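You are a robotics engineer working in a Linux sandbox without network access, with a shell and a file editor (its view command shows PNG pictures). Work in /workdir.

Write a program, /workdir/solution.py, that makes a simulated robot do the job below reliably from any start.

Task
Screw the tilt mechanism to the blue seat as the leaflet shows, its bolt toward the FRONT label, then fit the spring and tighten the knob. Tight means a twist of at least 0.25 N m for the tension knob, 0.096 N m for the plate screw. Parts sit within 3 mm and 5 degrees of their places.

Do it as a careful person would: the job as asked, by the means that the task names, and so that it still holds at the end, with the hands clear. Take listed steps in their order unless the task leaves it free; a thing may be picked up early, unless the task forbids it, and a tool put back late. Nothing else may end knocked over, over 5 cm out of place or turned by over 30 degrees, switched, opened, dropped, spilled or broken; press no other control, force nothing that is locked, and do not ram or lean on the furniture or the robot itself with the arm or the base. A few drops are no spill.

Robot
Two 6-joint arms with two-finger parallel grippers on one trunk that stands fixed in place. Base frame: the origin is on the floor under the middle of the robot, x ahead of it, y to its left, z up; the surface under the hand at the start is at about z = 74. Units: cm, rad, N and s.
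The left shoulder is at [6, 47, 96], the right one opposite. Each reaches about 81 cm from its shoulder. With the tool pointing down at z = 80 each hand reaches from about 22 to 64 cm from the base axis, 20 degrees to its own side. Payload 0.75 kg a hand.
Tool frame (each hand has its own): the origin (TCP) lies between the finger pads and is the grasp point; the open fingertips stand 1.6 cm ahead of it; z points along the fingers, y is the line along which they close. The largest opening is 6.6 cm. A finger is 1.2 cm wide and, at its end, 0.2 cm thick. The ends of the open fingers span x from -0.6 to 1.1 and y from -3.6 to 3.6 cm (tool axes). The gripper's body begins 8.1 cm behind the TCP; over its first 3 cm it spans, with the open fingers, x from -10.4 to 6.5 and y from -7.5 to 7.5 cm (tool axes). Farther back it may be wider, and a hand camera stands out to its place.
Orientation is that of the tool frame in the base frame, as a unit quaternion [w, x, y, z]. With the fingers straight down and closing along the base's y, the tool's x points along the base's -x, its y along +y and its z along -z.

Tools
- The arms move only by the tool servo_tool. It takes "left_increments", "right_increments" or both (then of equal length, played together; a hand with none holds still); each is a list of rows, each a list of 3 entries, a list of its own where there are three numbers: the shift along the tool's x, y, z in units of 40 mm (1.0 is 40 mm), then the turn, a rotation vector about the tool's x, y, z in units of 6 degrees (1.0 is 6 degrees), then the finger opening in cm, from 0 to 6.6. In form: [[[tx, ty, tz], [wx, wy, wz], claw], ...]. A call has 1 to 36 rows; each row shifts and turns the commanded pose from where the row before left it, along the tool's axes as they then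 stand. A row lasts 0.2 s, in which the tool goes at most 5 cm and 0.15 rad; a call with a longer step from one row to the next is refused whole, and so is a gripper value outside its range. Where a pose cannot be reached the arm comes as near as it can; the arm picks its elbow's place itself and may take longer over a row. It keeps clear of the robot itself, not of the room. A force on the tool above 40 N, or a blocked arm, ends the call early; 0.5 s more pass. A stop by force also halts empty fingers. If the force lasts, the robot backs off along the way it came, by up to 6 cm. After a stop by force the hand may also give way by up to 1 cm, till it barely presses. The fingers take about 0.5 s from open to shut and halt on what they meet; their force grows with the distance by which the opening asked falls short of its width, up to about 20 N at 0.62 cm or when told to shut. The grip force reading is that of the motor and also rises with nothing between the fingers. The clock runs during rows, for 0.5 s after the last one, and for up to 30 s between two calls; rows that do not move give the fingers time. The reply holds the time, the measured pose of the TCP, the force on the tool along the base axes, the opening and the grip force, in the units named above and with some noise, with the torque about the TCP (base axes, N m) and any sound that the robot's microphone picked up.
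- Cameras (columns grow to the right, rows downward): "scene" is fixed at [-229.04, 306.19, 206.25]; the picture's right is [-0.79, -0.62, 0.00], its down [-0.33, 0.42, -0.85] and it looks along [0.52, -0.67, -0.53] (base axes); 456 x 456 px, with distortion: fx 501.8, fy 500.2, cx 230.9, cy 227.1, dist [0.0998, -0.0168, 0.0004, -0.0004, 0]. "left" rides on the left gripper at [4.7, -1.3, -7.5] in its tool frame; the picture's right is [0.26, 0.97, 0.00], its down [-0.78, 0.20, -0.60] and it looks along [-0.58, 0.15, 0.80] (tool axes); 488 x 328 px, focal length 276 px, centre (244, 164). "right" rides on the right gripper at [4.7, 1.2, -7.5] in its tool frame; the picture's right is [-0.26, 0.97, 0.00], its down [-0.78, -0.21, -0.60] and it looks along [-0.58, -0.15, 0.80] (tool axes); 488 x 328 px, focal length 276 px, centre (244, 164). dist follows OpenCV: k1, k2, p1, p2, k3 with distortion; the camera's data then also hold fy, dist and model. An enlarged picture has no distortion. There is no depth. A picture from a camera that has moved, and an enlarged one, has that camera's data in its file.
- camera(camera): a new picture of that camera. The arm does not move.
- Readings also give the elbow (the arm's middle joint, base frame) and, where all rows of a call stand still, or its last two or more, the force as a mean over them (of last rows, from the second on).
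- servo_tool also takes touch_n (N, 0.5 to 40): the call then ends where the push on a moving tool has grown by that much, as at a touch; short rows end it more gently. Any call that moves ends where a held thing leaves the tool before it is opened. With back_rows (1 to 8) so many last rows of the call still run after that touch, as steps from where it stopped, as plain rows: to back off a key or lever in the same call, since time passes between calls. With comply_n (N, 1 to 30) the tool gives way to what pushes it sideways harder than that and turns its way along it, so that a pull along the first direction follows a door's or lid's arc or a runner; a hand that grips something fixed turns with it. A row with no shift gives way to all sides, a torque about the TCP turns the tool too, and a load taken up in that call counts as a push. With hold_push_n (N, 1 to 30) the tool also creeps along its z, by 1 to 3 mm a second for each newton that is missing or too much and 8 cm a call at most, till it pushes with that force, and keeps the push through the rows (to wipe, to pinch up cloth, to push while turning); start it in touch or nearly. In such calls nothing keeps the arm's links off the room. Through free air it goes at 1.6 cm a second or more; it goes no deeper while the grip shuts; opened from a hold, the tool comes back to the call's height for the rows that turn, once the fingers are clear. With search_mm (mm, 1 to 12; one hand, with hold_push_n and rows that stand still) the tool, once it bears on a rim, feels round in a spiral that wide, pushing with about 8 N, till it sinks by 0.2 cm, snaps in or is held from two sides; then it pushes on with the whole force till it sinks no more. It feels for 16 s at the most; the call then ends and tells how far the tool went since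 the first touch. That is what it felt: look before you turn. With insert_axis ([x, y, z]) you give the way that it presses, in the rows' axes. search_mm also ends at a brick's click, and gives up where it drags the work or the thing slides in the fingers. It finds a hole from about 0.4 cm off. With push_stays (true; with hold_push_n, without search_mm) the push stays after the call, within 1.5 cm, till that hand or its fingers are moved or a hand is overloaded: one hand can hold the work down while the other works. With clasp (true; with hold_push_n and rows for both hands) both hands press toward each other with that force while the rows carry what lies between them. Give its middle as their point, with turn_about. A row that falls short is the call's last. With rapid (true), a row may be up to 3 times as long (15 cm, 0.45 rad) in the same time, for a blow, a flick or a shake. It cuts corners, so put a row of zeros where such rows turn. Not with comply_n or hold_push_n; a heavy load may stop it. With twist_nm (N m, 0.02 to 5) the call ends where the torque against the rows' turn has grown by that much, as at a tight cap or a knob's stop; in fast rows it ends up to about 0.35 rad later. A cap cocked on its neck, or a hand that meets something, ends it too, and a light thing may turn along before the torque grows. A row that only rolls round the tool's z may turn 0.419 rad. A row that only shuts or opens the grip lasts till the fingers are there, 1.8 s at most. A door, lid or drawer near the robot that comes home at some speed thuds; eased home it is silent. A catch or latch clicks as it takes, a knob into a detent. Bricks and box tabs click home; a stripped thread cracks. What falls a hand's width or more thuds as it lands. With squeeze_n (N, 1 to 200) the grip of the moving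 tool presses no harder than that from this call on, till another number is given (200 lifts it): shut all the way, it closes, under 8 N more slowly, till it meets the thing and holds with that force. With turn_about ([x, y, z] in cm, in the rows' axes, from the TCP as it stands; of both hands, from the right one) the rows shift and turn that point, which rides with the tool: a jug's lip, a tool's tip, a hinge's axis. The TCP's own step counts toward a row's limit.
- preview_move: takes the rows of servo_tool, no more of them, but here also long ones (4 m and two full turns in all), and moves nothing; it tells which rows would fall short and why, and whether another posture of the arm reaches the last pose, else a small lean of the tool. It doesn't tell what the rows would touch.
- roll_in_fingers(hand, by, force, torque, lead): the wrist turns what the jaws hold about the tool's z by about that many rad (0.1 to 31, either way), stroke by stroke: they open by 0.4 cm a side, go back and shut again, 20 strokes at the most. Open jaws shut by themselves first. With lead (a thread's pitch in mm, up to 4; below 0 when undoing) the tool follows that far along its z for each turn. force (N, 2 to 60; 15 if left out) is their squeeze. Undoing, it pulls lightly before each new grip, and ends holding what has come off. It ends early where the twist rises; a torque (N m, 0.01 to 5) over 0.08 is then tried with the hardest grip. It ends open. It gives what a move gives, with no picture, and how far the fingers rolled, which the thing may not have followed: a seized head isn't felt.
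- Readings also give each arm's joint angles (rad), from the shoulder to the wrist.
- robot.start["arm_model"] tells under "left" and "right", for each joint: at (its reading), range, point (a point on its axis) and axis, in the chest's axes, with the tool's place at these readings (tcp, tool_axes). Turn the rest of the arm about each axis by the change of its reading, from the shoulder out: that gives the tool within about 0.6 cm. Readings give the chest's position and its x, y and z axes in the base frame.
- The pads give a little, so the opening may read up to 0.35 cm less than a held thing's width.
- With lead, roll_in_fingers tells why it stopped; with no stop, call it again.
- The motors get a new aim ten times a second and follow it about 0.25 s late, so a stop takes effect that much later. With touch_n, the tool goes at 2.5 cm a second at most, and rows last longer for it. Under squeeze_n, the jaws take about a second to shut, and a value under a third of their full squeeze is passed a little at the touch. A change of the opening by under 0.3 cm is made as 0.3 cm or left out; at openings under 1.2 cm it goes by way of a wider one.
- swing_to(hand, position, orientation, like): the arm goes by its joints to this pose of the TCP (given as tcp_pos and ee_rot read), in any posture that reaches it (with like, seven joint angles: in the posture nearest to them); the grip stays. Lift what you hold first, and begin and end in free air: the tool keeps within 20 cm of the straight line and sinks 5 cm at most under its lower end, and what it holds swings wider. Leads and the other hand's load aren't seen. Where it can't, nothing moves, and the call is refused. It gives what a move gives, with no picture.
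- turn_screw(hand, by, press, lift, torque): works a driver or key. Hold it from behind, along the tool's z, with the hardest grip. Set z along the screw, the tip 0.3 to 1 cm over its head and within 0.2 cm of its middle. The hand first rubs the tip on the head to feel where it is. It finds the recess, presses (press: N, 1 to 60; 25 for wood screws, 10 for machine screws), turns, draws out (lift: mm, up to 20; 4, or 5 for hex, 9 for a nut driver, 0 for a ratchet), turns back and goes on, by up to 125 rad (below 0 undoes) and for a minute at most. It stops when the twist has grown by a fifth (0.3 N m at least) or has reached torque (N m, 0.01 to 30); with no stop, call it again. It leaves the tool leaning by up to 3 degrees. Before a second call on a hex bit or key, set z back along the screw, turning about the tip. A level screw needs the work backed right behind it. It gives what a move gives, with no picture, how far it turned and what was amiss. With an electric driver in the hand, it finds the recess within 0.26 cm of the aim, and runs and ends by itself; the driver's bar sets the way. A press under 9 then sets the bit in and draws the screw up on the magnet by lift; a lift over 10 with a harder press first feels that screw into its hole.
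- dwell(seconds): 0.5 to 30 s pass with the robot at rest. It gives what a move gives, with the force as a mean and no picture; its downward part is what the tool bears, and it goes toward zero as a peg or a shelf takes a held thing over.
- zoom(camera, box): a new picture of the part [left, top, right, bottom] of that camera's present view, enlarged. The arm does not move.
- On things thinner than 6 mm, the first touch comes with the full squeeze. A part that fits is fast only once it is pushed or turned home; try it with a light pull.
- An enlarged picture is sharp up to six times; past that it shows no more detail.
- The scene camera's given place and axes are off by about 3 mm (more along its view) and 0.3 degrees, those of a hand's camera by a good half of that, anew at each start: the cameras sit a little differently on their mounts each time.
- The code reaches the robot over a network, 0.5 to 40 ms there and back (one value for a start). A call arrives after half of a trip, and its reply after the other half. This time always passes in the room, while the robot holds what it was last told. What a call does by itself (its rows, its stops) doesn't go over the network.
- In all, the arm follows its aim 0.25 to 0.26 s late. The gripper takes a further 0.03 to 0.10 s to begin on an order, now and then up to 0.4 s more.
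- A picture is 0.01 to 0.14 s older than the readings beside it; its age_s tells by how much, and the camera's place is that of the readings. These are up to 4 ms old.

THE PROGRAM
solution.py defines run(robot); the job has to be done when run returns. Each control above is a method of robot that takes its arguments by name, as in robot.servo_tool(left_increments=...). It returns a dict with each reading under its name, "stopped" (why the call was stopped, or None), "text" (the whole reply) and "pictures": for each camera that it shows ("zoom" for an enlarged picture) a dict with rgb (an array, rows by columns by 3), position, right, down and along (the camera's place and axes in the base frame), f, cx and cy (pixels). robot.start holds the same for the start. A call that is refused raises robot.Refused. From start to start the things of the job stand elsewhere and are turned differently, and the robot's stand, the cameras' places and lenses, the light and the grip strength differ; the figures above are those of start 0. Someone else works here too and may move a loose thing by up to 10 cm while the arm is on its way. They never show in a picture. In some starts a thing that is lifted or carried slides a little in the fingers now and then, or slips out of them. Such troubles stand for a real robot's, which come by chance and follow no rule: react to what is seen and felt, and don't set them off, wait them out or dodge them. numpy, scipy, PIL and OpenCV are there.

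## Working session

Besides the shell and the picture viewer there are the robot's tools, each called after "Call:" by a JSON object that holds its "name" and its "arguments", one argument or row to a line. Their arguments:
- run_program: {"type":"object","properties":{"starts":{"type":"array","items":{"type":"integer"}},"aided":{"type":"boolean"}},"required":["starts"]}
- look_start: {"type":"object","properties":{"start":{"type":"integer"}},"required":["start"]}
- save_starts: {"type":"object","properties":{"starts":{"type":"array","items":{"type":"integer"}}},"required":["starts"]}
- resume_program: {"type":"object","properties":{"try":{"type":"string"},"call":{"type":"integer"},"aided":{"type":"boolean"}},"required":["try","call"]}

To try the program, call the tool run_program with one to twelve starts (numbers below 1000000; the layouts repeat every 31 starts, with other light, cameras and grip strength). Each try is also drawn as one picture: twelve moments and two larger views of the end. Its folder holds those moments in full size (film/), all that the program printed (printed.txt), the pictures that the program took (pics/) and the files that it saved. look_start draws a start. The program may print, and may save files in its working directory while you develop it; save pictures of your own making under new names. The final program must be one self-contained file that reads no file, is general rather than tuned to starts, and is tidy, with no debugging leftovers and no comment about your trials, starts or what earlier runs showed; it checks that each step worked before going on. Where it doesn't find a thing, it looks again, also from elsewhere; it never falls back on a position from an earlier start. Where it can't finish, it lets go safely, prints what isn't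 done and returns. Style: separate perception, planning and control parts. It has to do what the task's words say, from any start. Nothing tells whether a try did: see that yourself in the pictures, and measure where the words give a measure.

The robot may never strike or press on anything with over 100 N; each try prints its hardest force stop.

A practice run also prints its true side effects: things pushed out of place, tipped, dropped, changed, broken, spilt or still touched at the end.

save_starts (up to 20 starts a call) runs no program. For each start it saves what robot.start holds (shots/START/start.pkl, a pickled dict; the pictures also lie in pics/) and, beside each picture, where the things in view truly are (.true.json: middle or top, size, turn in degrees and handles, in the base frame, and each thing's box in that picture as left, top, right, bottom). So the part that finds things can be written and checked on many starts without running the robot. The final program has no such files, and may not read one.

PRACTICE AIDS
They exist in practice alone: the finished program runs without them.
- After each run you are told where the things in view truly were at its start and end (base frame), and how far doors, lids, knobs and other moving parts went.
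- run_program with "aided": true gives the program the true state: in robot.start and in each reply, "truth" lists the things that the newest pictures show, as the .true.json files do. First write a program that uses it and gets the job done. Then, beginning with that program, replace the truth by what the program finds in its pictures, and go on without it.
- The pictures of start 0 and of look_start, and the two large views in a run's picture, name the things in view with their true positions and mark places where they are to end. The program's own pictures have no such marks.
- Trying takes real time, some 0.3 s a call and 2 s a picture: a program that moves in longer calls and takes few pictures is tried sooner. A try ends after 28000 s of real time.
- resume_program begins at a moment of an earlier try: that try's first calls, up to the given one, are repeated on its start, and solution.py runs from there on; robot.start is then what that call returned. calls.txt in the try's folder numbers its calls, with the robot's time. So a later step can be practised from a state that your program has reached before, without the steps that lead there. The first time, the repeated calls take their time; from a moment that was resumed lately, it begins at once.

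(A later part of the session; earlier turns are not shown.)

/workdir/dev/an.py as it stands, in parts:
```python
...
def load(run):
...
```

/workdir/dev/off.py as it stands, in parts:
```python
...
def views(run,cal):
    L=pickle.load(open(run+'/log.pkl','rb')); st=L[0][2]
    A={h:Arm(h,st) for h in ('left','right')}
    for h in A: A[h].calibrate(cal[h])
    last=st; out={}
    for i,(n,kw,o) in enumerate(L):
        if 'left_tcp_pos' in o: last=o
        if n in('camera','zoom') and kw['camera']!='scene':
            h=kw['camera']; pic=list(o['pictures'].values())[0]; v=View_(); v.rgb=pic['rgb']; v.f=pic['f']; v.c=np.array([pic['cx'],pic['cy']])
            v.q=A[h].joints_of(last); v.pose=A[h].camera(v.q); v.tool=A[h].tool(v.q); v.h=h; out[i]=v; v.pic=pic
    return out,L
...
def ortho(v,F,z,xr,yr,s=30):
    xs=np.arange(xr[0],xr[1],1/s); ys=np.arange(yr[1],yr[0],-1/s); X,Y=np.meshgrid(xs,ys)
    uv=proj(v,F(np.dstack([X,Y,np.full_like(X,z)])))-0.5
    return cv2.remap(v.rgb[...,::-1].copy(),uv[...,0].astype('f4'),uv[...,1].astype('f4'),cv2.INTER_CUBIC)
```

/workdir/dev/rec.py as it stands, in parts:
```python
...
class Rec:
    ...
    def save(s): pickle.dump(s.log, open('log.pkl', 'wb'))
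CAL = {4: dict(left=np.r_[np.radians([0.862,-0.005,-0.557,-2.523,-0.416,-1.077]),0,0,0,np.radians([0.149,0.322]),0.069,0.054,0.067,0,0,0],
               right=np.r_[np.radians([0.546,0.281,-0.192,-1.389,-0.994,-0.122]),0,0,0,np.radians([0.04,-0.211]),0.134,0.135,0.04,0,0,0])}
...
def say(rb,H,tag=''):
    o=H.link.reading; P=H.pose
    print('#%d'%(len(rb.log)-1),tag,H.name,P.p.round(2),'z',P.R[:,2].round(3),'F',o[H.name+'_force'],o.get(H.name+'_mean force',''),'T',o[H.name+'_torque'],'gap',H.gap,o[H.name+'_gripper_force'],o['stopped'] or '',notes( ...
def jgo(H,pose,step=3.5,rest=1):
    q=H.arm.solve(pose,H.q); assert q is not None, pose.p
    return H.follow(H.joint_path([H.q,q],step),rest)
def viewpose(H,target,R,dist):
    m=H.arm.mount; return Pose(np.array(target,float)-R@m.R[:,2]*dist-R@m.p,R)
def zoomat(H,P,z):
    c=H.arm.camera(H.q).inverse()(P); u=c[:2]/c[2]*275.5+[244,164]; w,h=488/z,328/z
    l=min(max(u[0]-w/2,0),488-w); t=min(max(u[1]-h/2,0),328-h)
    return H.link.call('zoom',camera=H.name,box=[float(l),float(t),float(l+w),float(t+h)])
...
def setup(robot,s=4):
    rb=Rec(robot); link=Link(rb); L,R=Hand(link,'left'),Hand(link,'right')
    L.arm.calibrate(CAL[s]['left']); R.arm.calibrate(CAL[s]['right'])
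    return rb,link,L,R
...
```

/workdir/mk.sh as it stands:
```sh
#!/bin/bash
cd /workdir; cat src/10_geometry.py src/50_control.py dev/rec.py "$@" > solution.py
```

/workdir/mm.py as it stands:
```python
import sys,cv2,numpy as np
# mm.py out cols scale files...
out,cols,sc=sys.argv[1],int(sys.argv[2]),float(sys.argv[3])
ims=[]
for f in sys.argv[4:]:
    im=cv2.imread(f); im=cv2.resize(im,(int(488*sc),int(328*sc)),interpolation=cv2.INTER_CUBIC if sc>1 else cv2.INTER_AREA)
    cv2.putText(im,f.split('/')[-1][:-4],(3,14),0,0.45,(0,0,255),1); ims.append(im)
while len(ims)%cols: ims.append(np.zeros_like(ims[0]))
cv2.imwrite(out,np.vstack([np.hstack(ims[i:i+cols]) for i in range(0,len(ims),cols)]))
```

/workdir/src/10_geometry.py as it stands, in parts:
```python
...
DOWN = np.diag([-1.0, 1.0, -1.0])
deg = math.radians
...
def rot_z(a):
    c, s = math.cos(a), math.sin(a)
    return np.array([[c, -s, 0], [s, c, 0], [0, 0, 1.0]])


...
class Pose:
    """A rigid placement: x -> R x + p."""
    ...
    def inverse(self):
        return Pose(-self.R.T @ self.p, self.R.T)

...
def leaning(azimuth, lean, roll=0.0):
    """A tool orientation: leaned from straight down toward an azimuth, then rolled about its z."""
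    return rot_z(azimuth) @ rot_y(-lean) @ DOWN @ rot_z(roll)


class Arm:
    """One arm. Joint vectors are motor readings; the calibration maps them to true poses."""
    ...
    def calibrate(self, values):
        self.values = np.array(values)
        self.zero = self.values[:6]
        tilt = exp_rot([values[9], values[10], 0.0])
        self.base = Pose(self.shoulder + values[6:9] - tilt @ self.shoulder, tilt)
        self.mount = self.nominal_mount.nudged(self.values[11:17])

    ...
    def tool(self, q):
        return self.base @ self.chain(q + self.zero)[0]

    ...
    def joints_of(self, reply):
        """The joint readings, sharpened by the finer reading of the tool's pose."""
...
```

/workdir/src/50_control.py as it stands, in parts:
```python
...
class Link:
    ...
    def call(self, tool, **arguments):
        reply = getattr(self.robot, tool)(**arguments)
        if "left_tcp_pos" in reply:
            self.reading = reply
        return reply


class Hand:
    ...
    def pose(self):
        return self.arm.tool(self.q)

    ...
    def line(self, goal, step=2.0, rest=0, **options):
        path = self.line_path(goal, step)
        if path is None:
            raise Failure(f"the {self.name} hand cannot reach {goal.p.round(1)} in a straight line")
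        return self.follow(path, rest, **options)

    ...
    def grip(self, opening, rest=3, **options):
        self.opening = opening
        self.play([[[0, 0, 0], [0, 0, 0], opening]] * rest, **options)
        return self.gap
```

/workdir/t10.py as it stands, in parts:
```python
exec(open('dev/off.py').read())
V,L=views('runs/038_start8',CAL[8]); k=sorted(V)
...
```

```bash
cd /workdir; head -40 runs/044_start8/printed.txt; python mm.py m1.png 4 0.7 runs/044_start8/pics/*zoom*.png
```

```text
#10 t139.7 dz -0.50 tip [41.48 -6.97 89.02] F [0.69, 0.68, 0.72] T [0.03, -0.01, 0.02] gap 5.21  
#12 t141.4 dz -0.90 tip [41.45 -7.01 88.71] F [0.09, 0.16, 0.61] T [-0.07, 0.04, -0.02] gap 5.21  
#14 t143.2 dz -1.30 tip [41.45 -6.99 88.32] F [0.39, -0.02, 0.72] T [-0.06, 0.06, -0.01] gap 5.21  
#16 t144.9 dz -1.70 tip [41.46 -6.97 87.95] F [0.42, -0.09, 0.83] T [-0.04, 0.08, -0.03] gap 5.21  
#18 t146.7 dz -2.10 tip [41.47 -6.94 87.58] F [0.48, -0.04, 0.68] T [-0.08, 0.07, 0.02] gap 5.21  
#20 t148.4 dz -2.50 tip [41.43 -6.98 87.06] F [0.16, 0.37, 0.48] T [-0.08, 0.05, 0.02] gap 5.21  
#22 t150.1 dz -2.90 tip [41.49 -6.99 86.75] F [0.6, -0.48, 3.63] T [-0.07, 0.04, 0.01] gap 5.21  
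#24 t151.9 dz -3.30 tip [41.49 -6.99 86.38] F [0.02, -0.38, 0.8] T [-0.09, 0.05, -0.03] gap 5.21  
#26 t153.6 dz -3.70 tip [41.49 -7.04 86.06] F [-0.89, -1.92, 9.02] T [-0.14, 0.12, 0.0] gap 5.21  
down
      tilt mechanism [46.7, -1.9, 84.7] yaw -93.0 tilt 0 
      tension spring [41.1, -7.1, 85.9] yaw -92.0 tilt 0 
      tension knob [41.2, -7.1, 88.4] yaw 11.0 tilt 0 
free
      tilt mechanism [46.7, -1.9, 84.7] yaw -93.0 tilt 0 
      tension spring [41.1, -7.1, 85.9] yaw -92.0 tilt 0 
      tension knob [41.2, -7.1, 88.4] yaw 11.0 tilt 0 
#31 t190.3  tip [41.49 -7.07 86.32] F [-2.4, -3.16, -0.52] T [0.1, -0.06, 0.01] gap 6.57  ['fingers rolled: 6.301', 'strokes: 4']
rolled
      tilt mechanism [46.7, -2.0, 84.7] yaw -93.0 tilt 0 
      tension spring [41.1, -7.2, 85.9] yaw -92.0 tilt 0 
      tension knob [41.2, -7.2, 88.3] yaw 12.0 tilt 0 
#33 t217.2  tip [41.39 -7.14 85.92] F [1.37, 1.76, 0.26] T [-0.05, 0.08, -0.05] gap 6.57  ['fingers rolled: 6.301', 'strokes: 4']
rolled
      tilt mechanism [46.7, -2.1, 84.7] yaw -93.0 tilt 0 
      tension spring [41.1, -7.2, 85.9] yaw -92.0 tilt 0 
      tension knob [41.1, -7.3, 88.2] yaw 13.0 tilt 0 
#35 t252.5  tip [41.46 -7.08 85.55] F [2.18, 2.67, 0.24] T [-0.06, 0.06, -0.05] gap 6.57  ['fingers rolled: 6.301', 'strokes: 4']
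rolled
      tilt mechanism [46.6, -2.2, 84.7] yaw -93.0 tilt 0 
      tension spring [41.0, -7.3, 85.9] yaw -92.0 tilt 0 
      tension knob [41.0, -7.4, 88.1] yaw 13.0 tilt 0 
#37 t292.9  tip [41.41 -7.27 84.59] F [-2.4, -2.2, -0.04] T [0.07, -0.07, 0.03] gap 6.55  ['fingers rolled: 6.301', 'strokes: 4']
rolled
      tilt mechanism [46.6, -2.2, 84.7] yaw -93.0 tilt 0 
      tension spring [41.0, -7.4, 85.9] yaw -92.0 tilt 0 
      tension knob [41.0, -7.5, 87.9] yaw 14.0 tilt 0 
#39 t329.5  tip [41.38 -7.24 83.89] F [-2.22, -2.41, 0.08] T [0.04, -0.07, 0.02] gap 6.59  ['fingers rolled: 6.301', 'strokes: 4']
rolled
      tilt mechanism [46.5, -2.3, 84.7] yaw -93.0 tilt 0 
```

View /workdir/m1.png

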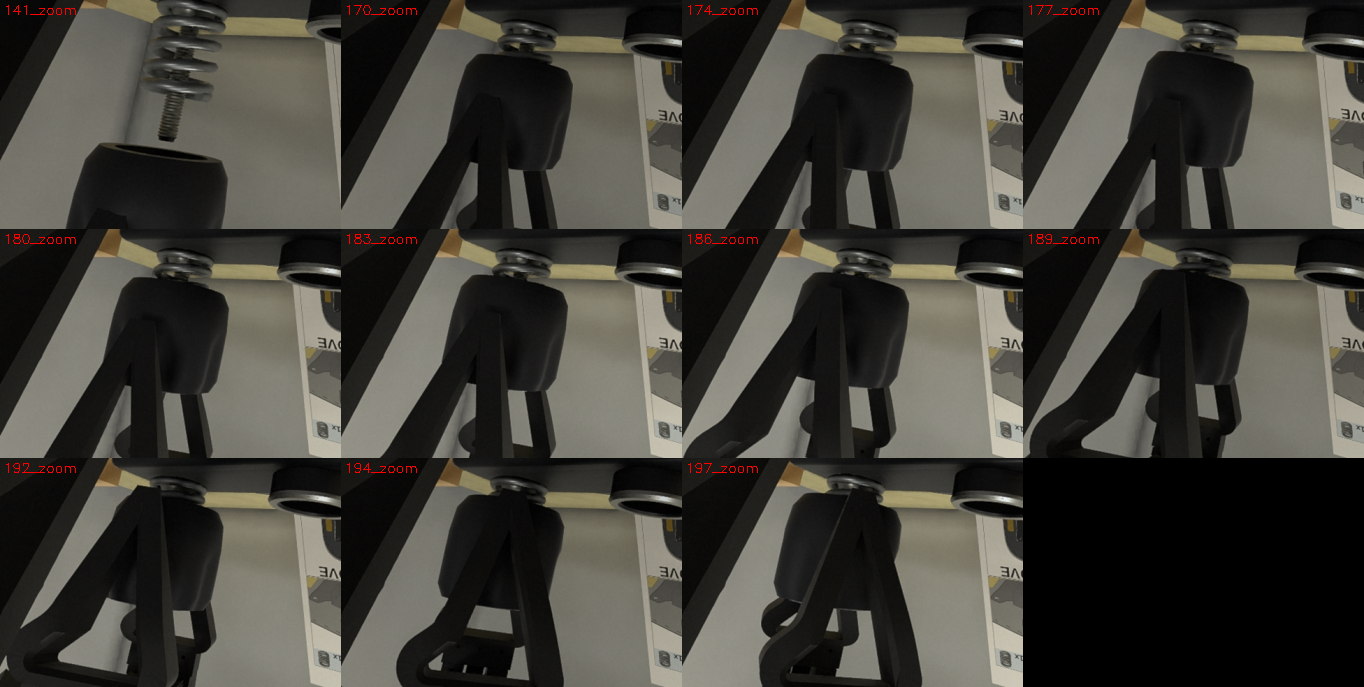

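```bash
cd /workdir; cat > dev/e28.py <<'EOF'
def run(robot):
    rb,link,L,R=setup(robot,8)
    try:
        T=np.array([32,10,100.])
        jgo(R,Pose([26,-26,108],rot_z(deg(80))@DOWN))
        jgo(R,viewpose(R,T+[0,0,9],leaning(deg(80),deg(55)),38))
        for az in (-100,-10,80,-55):
            jgo(L,Pose(T,rot_z(deg(az))@DOWN)); link.call('camera',camera='right'); say(rb,L); print(L.q)
        L.grip(0,5); link.call('camera',camera='right'); link.call('camera',camera='left'); link.call('zoom',camera='scene',box=[170,10,290,130])
        zoomat(L,L.pose([0,0,1.2]),4); L.grip(2.4,5); zoomat(L,L.pose([0,0,1.2]),3)
        jgo(L,Pose(T,rot_z(deg(-10))@DOWN)); zoomat(R,L.pose([0,0,-1]),6)
    finally:
        rb.save()
EOF
./mk.sh dev/fine.py dev/e28.py
```

```text
(no output)
```

Call:
{"name": "run_program", "arguments": {
  "starts": [8]
}}

```text
start 8: the program ran to its end; ended at 29 s after 19 calls; force stops 0; side effects: none; picture: runs/045_start8/film.png
truly, at the start (base frame, cm): blue typist seat middle [41.3, -1.5, 76.9], turned -93.0 degrees; tilt mechanism middle [46.1, 38.0, 78.9], turned -72.0 degrees; tension spring middle [37.7, -23.9, 76.0], turned -92.0 degrees; tension knob middle [37.1, -34.1, 76.4], turned 41.0 degrees; electric cross screwdriver middle [46.6, -41.3, 89.9], turned -93.0 degrees; way bar (green end pushed in: it drives in; red: o middle [46.1, -41.2, 84.8], slid to 0.5 (shut -0.5, open 0.5); cross screwdriver middle [47.0, -32.9, 84.1], turned -93.0 degrees; tool block middle [46.9, -37.0, 77.5], turned -93.0 degrees; screw block middle [26.6, -33.6, 75.0], turned -78.0 degrees; leaflet middle [77.0, 3.8, 87.3], turned -94.0 degrees
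truly, at the end (base frame, cm): blue typist seat middle [41.3, -1.5, 76.9], turned -93.0 degrees; tilt mechanism middle [46.1, 38.0, 78.9], turned -72.0 degrees; tension spring middle [37.7, -23.9, 76.0], turned -92.0 degrees; tension knob middle [37.1, -34.1, 76.4], turned 41.0 degrees; plate screw middle [25.6, -28.4, 76.2], turned -78.0 degrees; plate screw middle [26.3, -31.8, 76.2], turned -78.0 degrees; plate screw middle [27.0, -35.3, 76.2], turned -78.0 degrees; cross screwdriver middle [47.0, -32.9, 84.1], turned -93.0 degrees; screw block middle [26.6, -33.6, 75.0], turned -78.0 degrees; electric cross screwdriver middle [46.6, -41.3, 89.9], turned -93.0 degrees; tool block middle [46.9, -37.0, 77.5], turned -93.0 degrees
truly, parts that move: way bar (green end pushed in: it drives in; red: o slides from -5 (shut) to 5 (open) mm: 5 at the start, 5 to 5 on the way, 5 at the end
#4  left [ 32.01  10.08 100.79] z [ 0.006 -0.018 -1.   ] F [3.0, -5.2, 0.6]  T [0.06, 0.0, 0.01] gap 6.59 0.0  
[ 0.955  0.312  1.319  0.013  1.503 -0.863]
#6  left [31.77 10.15 99.86] z [-0.002  0.01  -1.   ] F [0.0, -0.7, 1.0]  T [0.06, -0.02, 0.01] gap 6.59 0.0  
[0.963 0.326 1.328 0.003 1.506 0.716]
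#8  left [32.1   9.88 99.95] z [-0.001 -0.007 -1.   ] F [-1.2, 2.1, -1.0]  T [0.02, 0.02, -0.01] gap 6.59 0.1  
[0.956 0.331 1.318 0.011 1.498 2.285]
#10  left [ 31.97  10.2  100.09] z [ 0.001  0.005 -1.   ] F [2.5, -3.9, 0.0]  T [0.03, 0.06, 0.03] gap 6.59 0.1  
[ 0.958  0.325  1.323  0.004  1.508 -0.07 ]
```

```bash
cd /workdir; ls runs/045_start8/pics; python mm.py m1.png 4 0.85 $(ls runs/045_start8/pics/*.png | grep -v 000_)
```

```text
000_left.json
000_left.png
000_right.json
000_right.png
000_scene.json
000_scene.png
005_right.json
005_right.png
008_right.json
008_right.png
010_right.json
010_right.png
013_right.json
013_right.png
015_right.json
015_right.png
016_left.json
016_left.png
017_zoom.json
017_zoom.png
018_zoom.json
018_zoom.png
020_zoom.json
020_zoom.png
023_zoom.json
023_zoom.png
```

View /workdir/m1.png

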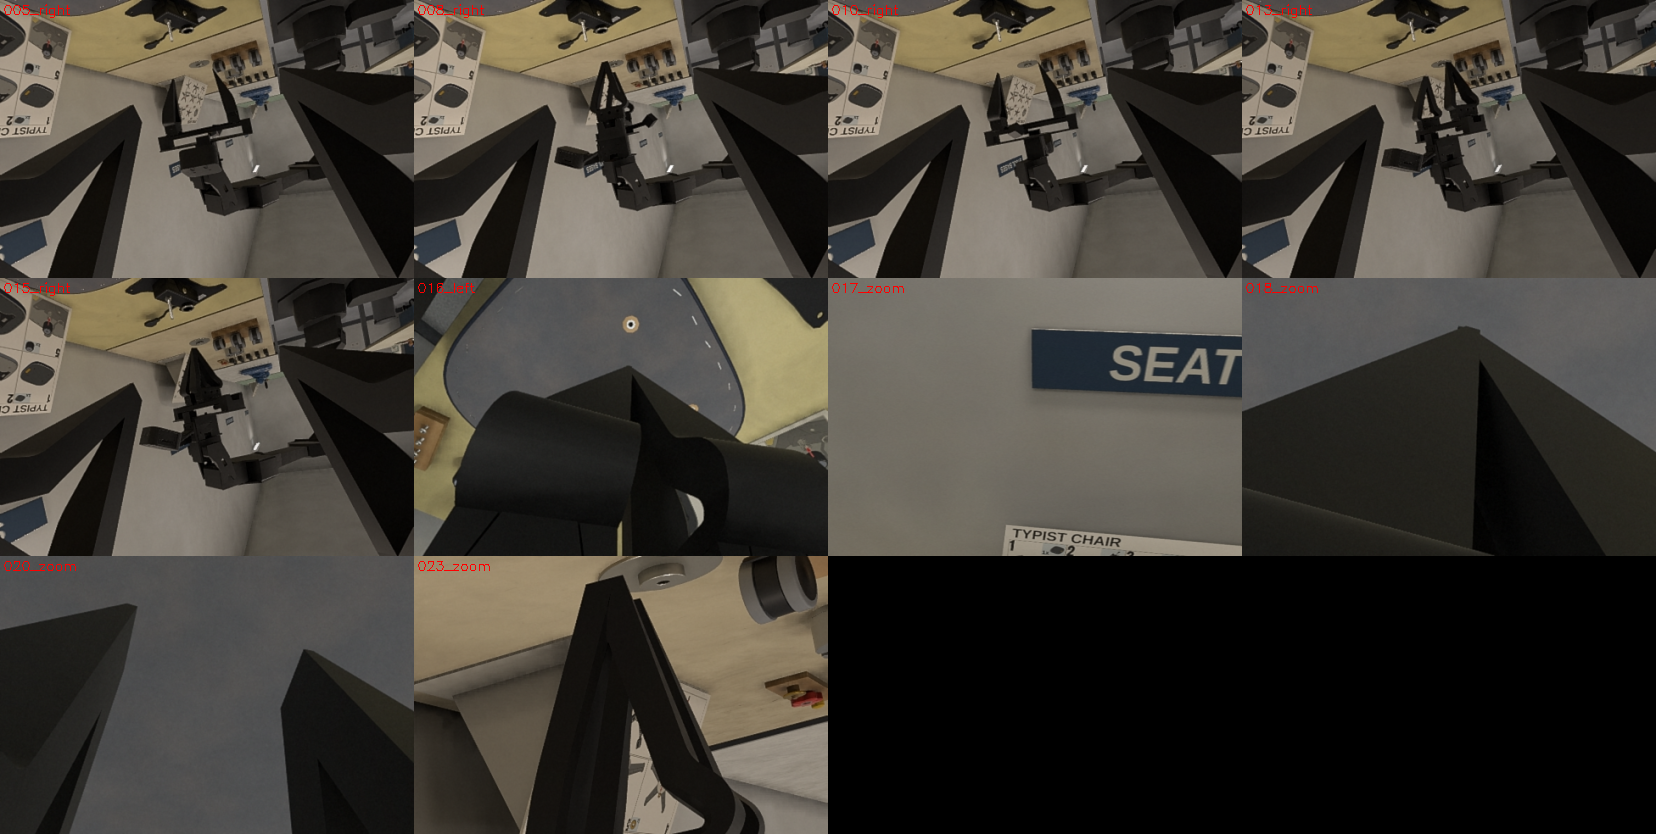

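```bash
cd /workdir; cat > t11.py <<'EOF'
exec(open('dev/off.py').read())
V,Lg=views('runs/045_start8',CAL[8])
A=Arm('left',Lg[0][2]); A.calibrate(CAL[8]['left'])
ims=[]
ks=sorted(V); print(ks)
def ltool(i):
    while 'left_tcp_pos' not in Lg[i][2]: i-=1
    return A.tool(A.joints_of(Lg[i][2]))
for i,M in ((ks[1],np.array([[1,0,0],[0,0,-1],[0,1,0.]]).T),(ks[0],np.array([[0,1,0],[0,0,-1],[1,0,0.]]).T)):
    T=ltool(i); F=Pose(T.p,T.R@M); s=22
    im=ortho(V[i],F,0,(-15,15),(-4,28),s); im=np.clip((im/255.)**0.55*255,0,255).astype('u1')
    for x in range(-15,16,5): cv2.line(im,(int((x+15)*s),0),(int((x+15)*s),2000),(0,0,255),1); cv2.putText(im,str(x),(int((x+15)*s)+2,12),0,0.45,(0,0,255))
    for z in range(0,28,5): cv2.line(im,(0,int((28-z)*s)),(2000,int((28-z)*s)),(0,0,255),1); cv2.putText(im,str(-z),(2,int((28-z)*s)-2),0,0.45,(0,0,255))
    print(T.inverse()(V[i].pose.p))
    ims.append(im)
cv2.imwrite('m1.png',np.hstack(ims))
EOF
python t11.py
```

```text
[4, 6, 8, 10, 12, 13, 15, 17, 19]
[  5.622 -37.856  -9.409]
[-38.035  -5.787  -7.57 ]
```

View /workdir/m1.png

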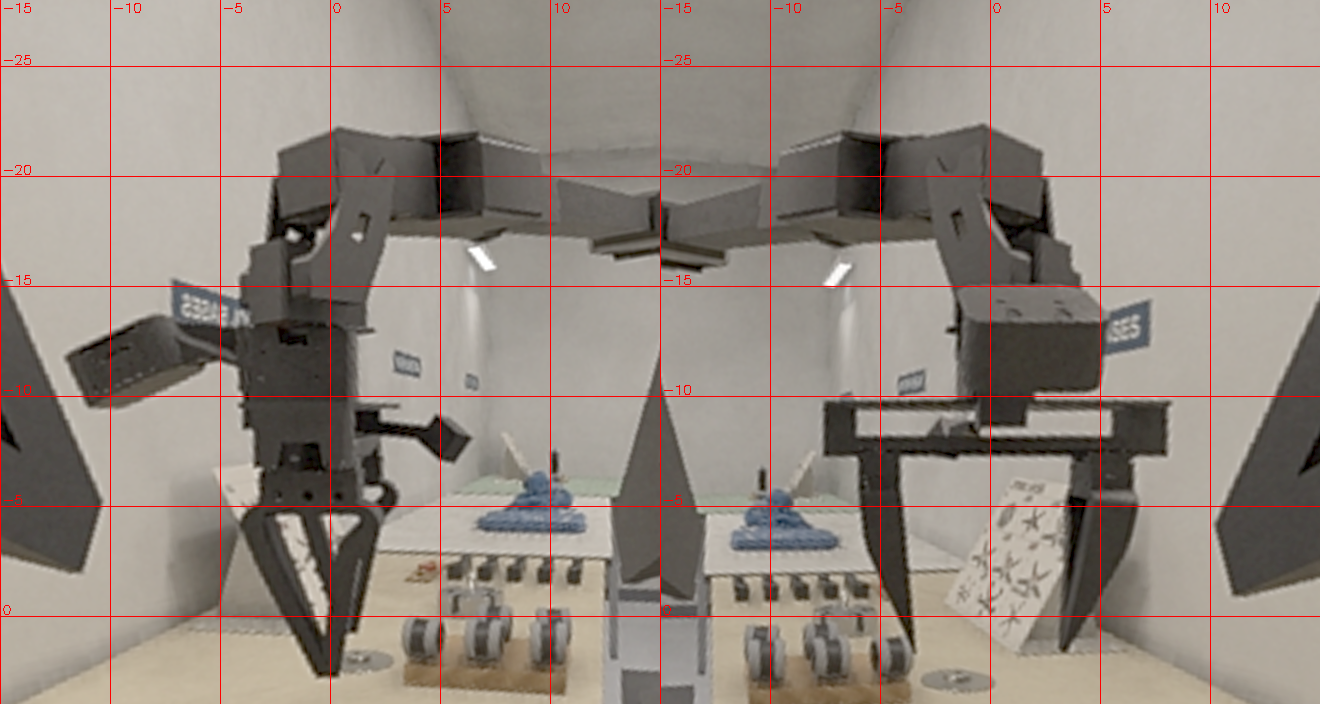

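```bash
cd /workdir; cat dev/an.py t3.py; python - <<'EOF'
import pickle,json,glob
import numpy as np
for s in range(0,34,3):
    st=pickle.load(open(f'shots/{s}/start.pkl','rb'))
    print(s,st['left_tcp_pos'],st['right_tcp_pos'],st['chest position'],st['arm_model']['left']['point'][1],st['arm_model']['right']['point'][1],st['pictures']['left']['f'],st['pictures']['right']['f'],st['pictures']['scene']['position'])
print(st.keys()); print(st['pictures']['left'].keys()); print(st['arm_model']['left']['range'])
EOF
```

```text
exec(open('/workdir/dev/xlib.py').read()); exec(open('/workdir/dev/kin.py').read())
import itertools
from scipy.optimize import least_squares
def nuts_in(rgb):
    f = cv2.GaussianBlur(rgb.astype('f4'),(0,0),0.7)
    w = (f[...,0]-f[...,2])/(f.sum(-1)+30)
    bg = cv2.medianBlur((w*500+128).clip(0,255).astype('u1'),41).astype('f4'); bg=(bg-128)/500
    m = ((w-bg>0.07)&(bg<0.04)).astype('u1')
    cs,_ = cv2.findContours(m,cv2.RETR_EXTERNAL,cv2.CHAIN_APPROX_NONE); out=[]
    for c in cs:
        if len(c)<14 or len(c)>140: continue
        (cx,cy),(a,b),an = cv2.fitEllipse(c); A=cv2.contourArea(c)
        if not 0.8<A/(np.pi*a*b/4+1e-6)<1.15 or min(a,b)/max(a,b)<0.3: continue
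        g = f.sum(-1); x0,y0=int(round(cx)),int(round(cy)); r=max(2,int(min(a,b)*0.3))
        if x0<r or y0<r or x0+r>=488 or y0+r>=328: continue
        mm=np.zeros_like(m); cv2.drawContours(mm,[c],-1,1,-1)
        if g[y0-1:y0+2,x0-1:x0+2].min()>0.8*np.median(g[mm>0]): continue
        # subpixel by weights
        md=cv2.dilate(mm,np.ones((5,5),'u1')); me=cv2.erode(mm,np.ones((3,3),'u1'))
        d=f[...,0]-f[...,2]; ring=(cv2.dilate(md,np.ones((5,5),'u1'))>0)&(md==0)
        lo=np.median(d[ring]); hi=np.percentile(d[mm>0],85)
        wt=np.clip((d-lo)/(hi-lo),0,1)*md; wt[me>0]=1
        ys,xs=np.mgrid[:328,:488]
        out.append([(wt*xs).sum()/wt.sum()+0.5,(wt*ys).sum()/wt.sum()+0.5,max(a,b)])
    return np.array(out).reshape(-1,3)
def load(run):
    L=pickle.load(open(run+'/log.pkl','rb')); st=L[0][2]
    seat=[t for t in st['truth'] if 'seat' in t['name']][0]; c=np.array(seat['centre']); c[2]=79.8
    nuts=np.array([c+Rz(seat['yaw'])@[a*10.5,b*7.5,0] for a in (-1,1) for b in (-1,1)])
    D=[]; prev=st; last=st
    for n,kw,o in L[1:]:
        if n=='servo_tool': prev=last; last=o
        if n=='camera':
            h=kw['camera']; pic=o['pictures'][h]; det=nuts_in(pic['rgb'])
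            if len(det)<4: print('miss',len(det)); continue
            pr=np.array([proj(pic,P) for P in nuts]); dd=np.linalg.norm(pr[:,None]-det[None,:,:2],axis=2)
            if len(set(dd.argmin(1)))<4: continue
            D.append(dict(h=h,q=q6(last,h),qp=q6(prev,h),pic={k:v for k,v in pic.items() if k!='rgb'},uv=det[dd.argmin(1),:2],dia=det[dd.argmin(1),2],p=np.array(last[h+'_tcp_pos']),R=q2R(last[h+'_ee_rot'])))
    return D,nuts,c
def picR(pic):
    U,_,V=np.linalg.svd(np.array([pic['right'],pic['down'],pic['along']]).T); return U@V
import sys
exec(open('src/10_geometry.py').read()); exec(open('dev/rec.py').read())
for run in ('runs/006_start4','runs/006_start8'):
    D,nuts,c=pickle.load(open(run+'/D.pkl','rb')); st=pickle.load(open(run+'/log.pkl','rb'))[0][2]
    A={h:Arm(h,st) for h in ('left','right')}
    for d in D: d['qb']=A[d['h']].joints_of({d['h']+'_joint angles':np.insert(d['q'],2,0),d['h']+'_tcp_pos':d['p'],d['h']+'_ee_rot':np.roll(Rotation.from_matrix(d['R']).as_quat(),1)})
    S=np.r_[0.5,0.5,0.02,0.02,Arm.SPREAD,Arm.SPREAD]
    def res(v):
        A['left'].calibrate(v[4:21]); A['right'].calibrate(v[21:]); N=c+(nuts-c)@rot_z(v[2]).T+[v[0],v[1],v[3]]; r=[]
        for d in D:
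            X=A[d['h']].camera(d['qb']).inverse()(N); r.append((X[:,:2]/X[:,2:]*275.5+[244,164]-d['uv']).ravel())
        return np.r_[np.concatenate(r)/0.15,v/S]
    s=least_squares(res,np.zeros(38),x_scale=S); print(s.fun[:-38].std()*0.15,s.x[:4],s.x[4:21]/Arm.SPREAD,s.x[21:]/Arm.SPREAD,sep='\n')
    print(run,dict(left=s.x[4:21].round(5).tolist(),right=s.x[21:].round(5).tolist()))
    open('dev/rec.py','a').write('CAL[%s]=%r\n'%(run[-1],dict(left=s.x[4:21].round(5).tolist(),right=s.x[21:].round(5).tolist())))
0 [28.8, 1.22, 105.15] [34.59, -33.64, 106.99] [0.01, 0.01, 95.99] [6.0, 47.0, 0.0] [6.0, -47.0, 0.0] 275.5 275.5 [-229.04  306.19  206.25]
3 [34.09, 8.65, 97.36] [37.98, -27.06, 103.12] [-0.0, -0.0, 96.0] [6.0, 47.0, 0.0] [6.0, -47.0, 0.0] 275.5 275.5 [-155.93  289.55  216.7 ]
6 [28.68, 3.03, 104.19] [33.77, -28.67, 101.55] [-0.0, -0.01, 96.0] [6.0, 47.0, 0.0] [6.0, -47.0, 0.0] 275.5 275.5 [-59.9  340.15 158.5 ]
9 [28.67, 2.9, 105.82] [35.39, -32.17, 102.86] [0.02, 0.01, 96.0] [6.0, 47.0, 0.0] [6.0, -47.0, 0.0] 275.5 275.5 [-138.25  245.95  232.05]
12 [35.16, -0.78, 97.24] [32.88, -33.18, 106.33] [-0.01, 0.0, 96.0] [6.0, 47.0, 0.0] [6.0, -47.0, 0.0] 275.5 275.5 [-197.22  201.39  227.59]
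15 [35.2, 1.09, 97.23] [38.51, -29.5, 107.16] [-0.01, -0.01, 96.01] [6.0, 47.0, 0.0] [6.0, -47.0, 0.0] 275.5 275.5 [-110.   268.6  216.8]
18 [28.79, 1.02, 104.36] [33.11, -25.52, 108.81] [0.02, 0.01, 96.0] [6.0, 47.0, 0.0] [6.0, -47.0, 0.0] 275.5 275.5 [-186.69  228.31  212.21]
21 [35.13, 0.42, 97.23] [38.91, -39.03, 109.43] [0.0, 0.01, 96.01] [6.0, 47.0, 0.0] [6.0, -47.0, 0.0] 275.5 275.5 [-13.09   1.4  150.26]
24 [34.93, 4.36, 97.26] [35.87, -38.4, 109.79] [-0.01, -0.02, 96.0] [6.0, 47.0, 0.0] [6.0, -47.0, 0.0] 275.5 275.5 [-159.18  234.82  230.24]
27 [34.95, 4.07, 97.29] [39.0, -33.48, 103.1] [-0.01, 0.01, 95.99] [6.0, 47.0, 0.0] [6.0, -47.0, 0.0] 275.5 275.5 [-106.77  260.67  226.61]
30 [28.5, 4.23, 105.11] [35.51, -34.43, 106.89] [-0.0, 0.0, 95.98] [6.0, 47.0, 0.0] [6.0, -47.0, 0.0] 275.5 275.5 [-172.68  -49.76  225.22]
33 [34.39, 7.71, 97.48] [39.32, -30.34, 107.76] [0.01, 0.01, 95.99] [6.0, 47.0, 0.0] [6.0, -47.0, 0.0] 275.5 275.5 [-226.75  304.44  205.  ]
dict_keys(['stopped', 'text', 't', 'left_tcp_pos', 'left_ee_rot', 'left_force', 'left_torque', 'left_finger_gap', 'left_gripper_force', 'left_joint angles', 'left_elbow', 'right_tcp_pos', 'right_ee_rot', 'right_force', 'right_torque', 'right_finger_gap', 'right_gripper_force', 'right_joint angles', 'right_elbow', 'chest position', 'chest axes', 'pictures', 'arm_model'])
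dict_keys(['position', 'right', 'down', 'along', 'f', 'cx', 'cy', 'age_s', 'rgb'])
[[-3.05433, 3.05433], [-1.81514, 1.22173], [0.0, 0.0], [0.03491, 3.10669], [-3.05433, 3.05433], [-1.8326, 2.19911], [-3.05433, 3.05433]]
```

```bash
cd /workdir; python mm.py m1.png 6 0.55 $(for s in 1 2 3 5 7 10 13 16 19 22 25 28; do echo shots/$s/pics/*right.png shots/$s/pics/*left.png; done)
```

```text
(no output)
```

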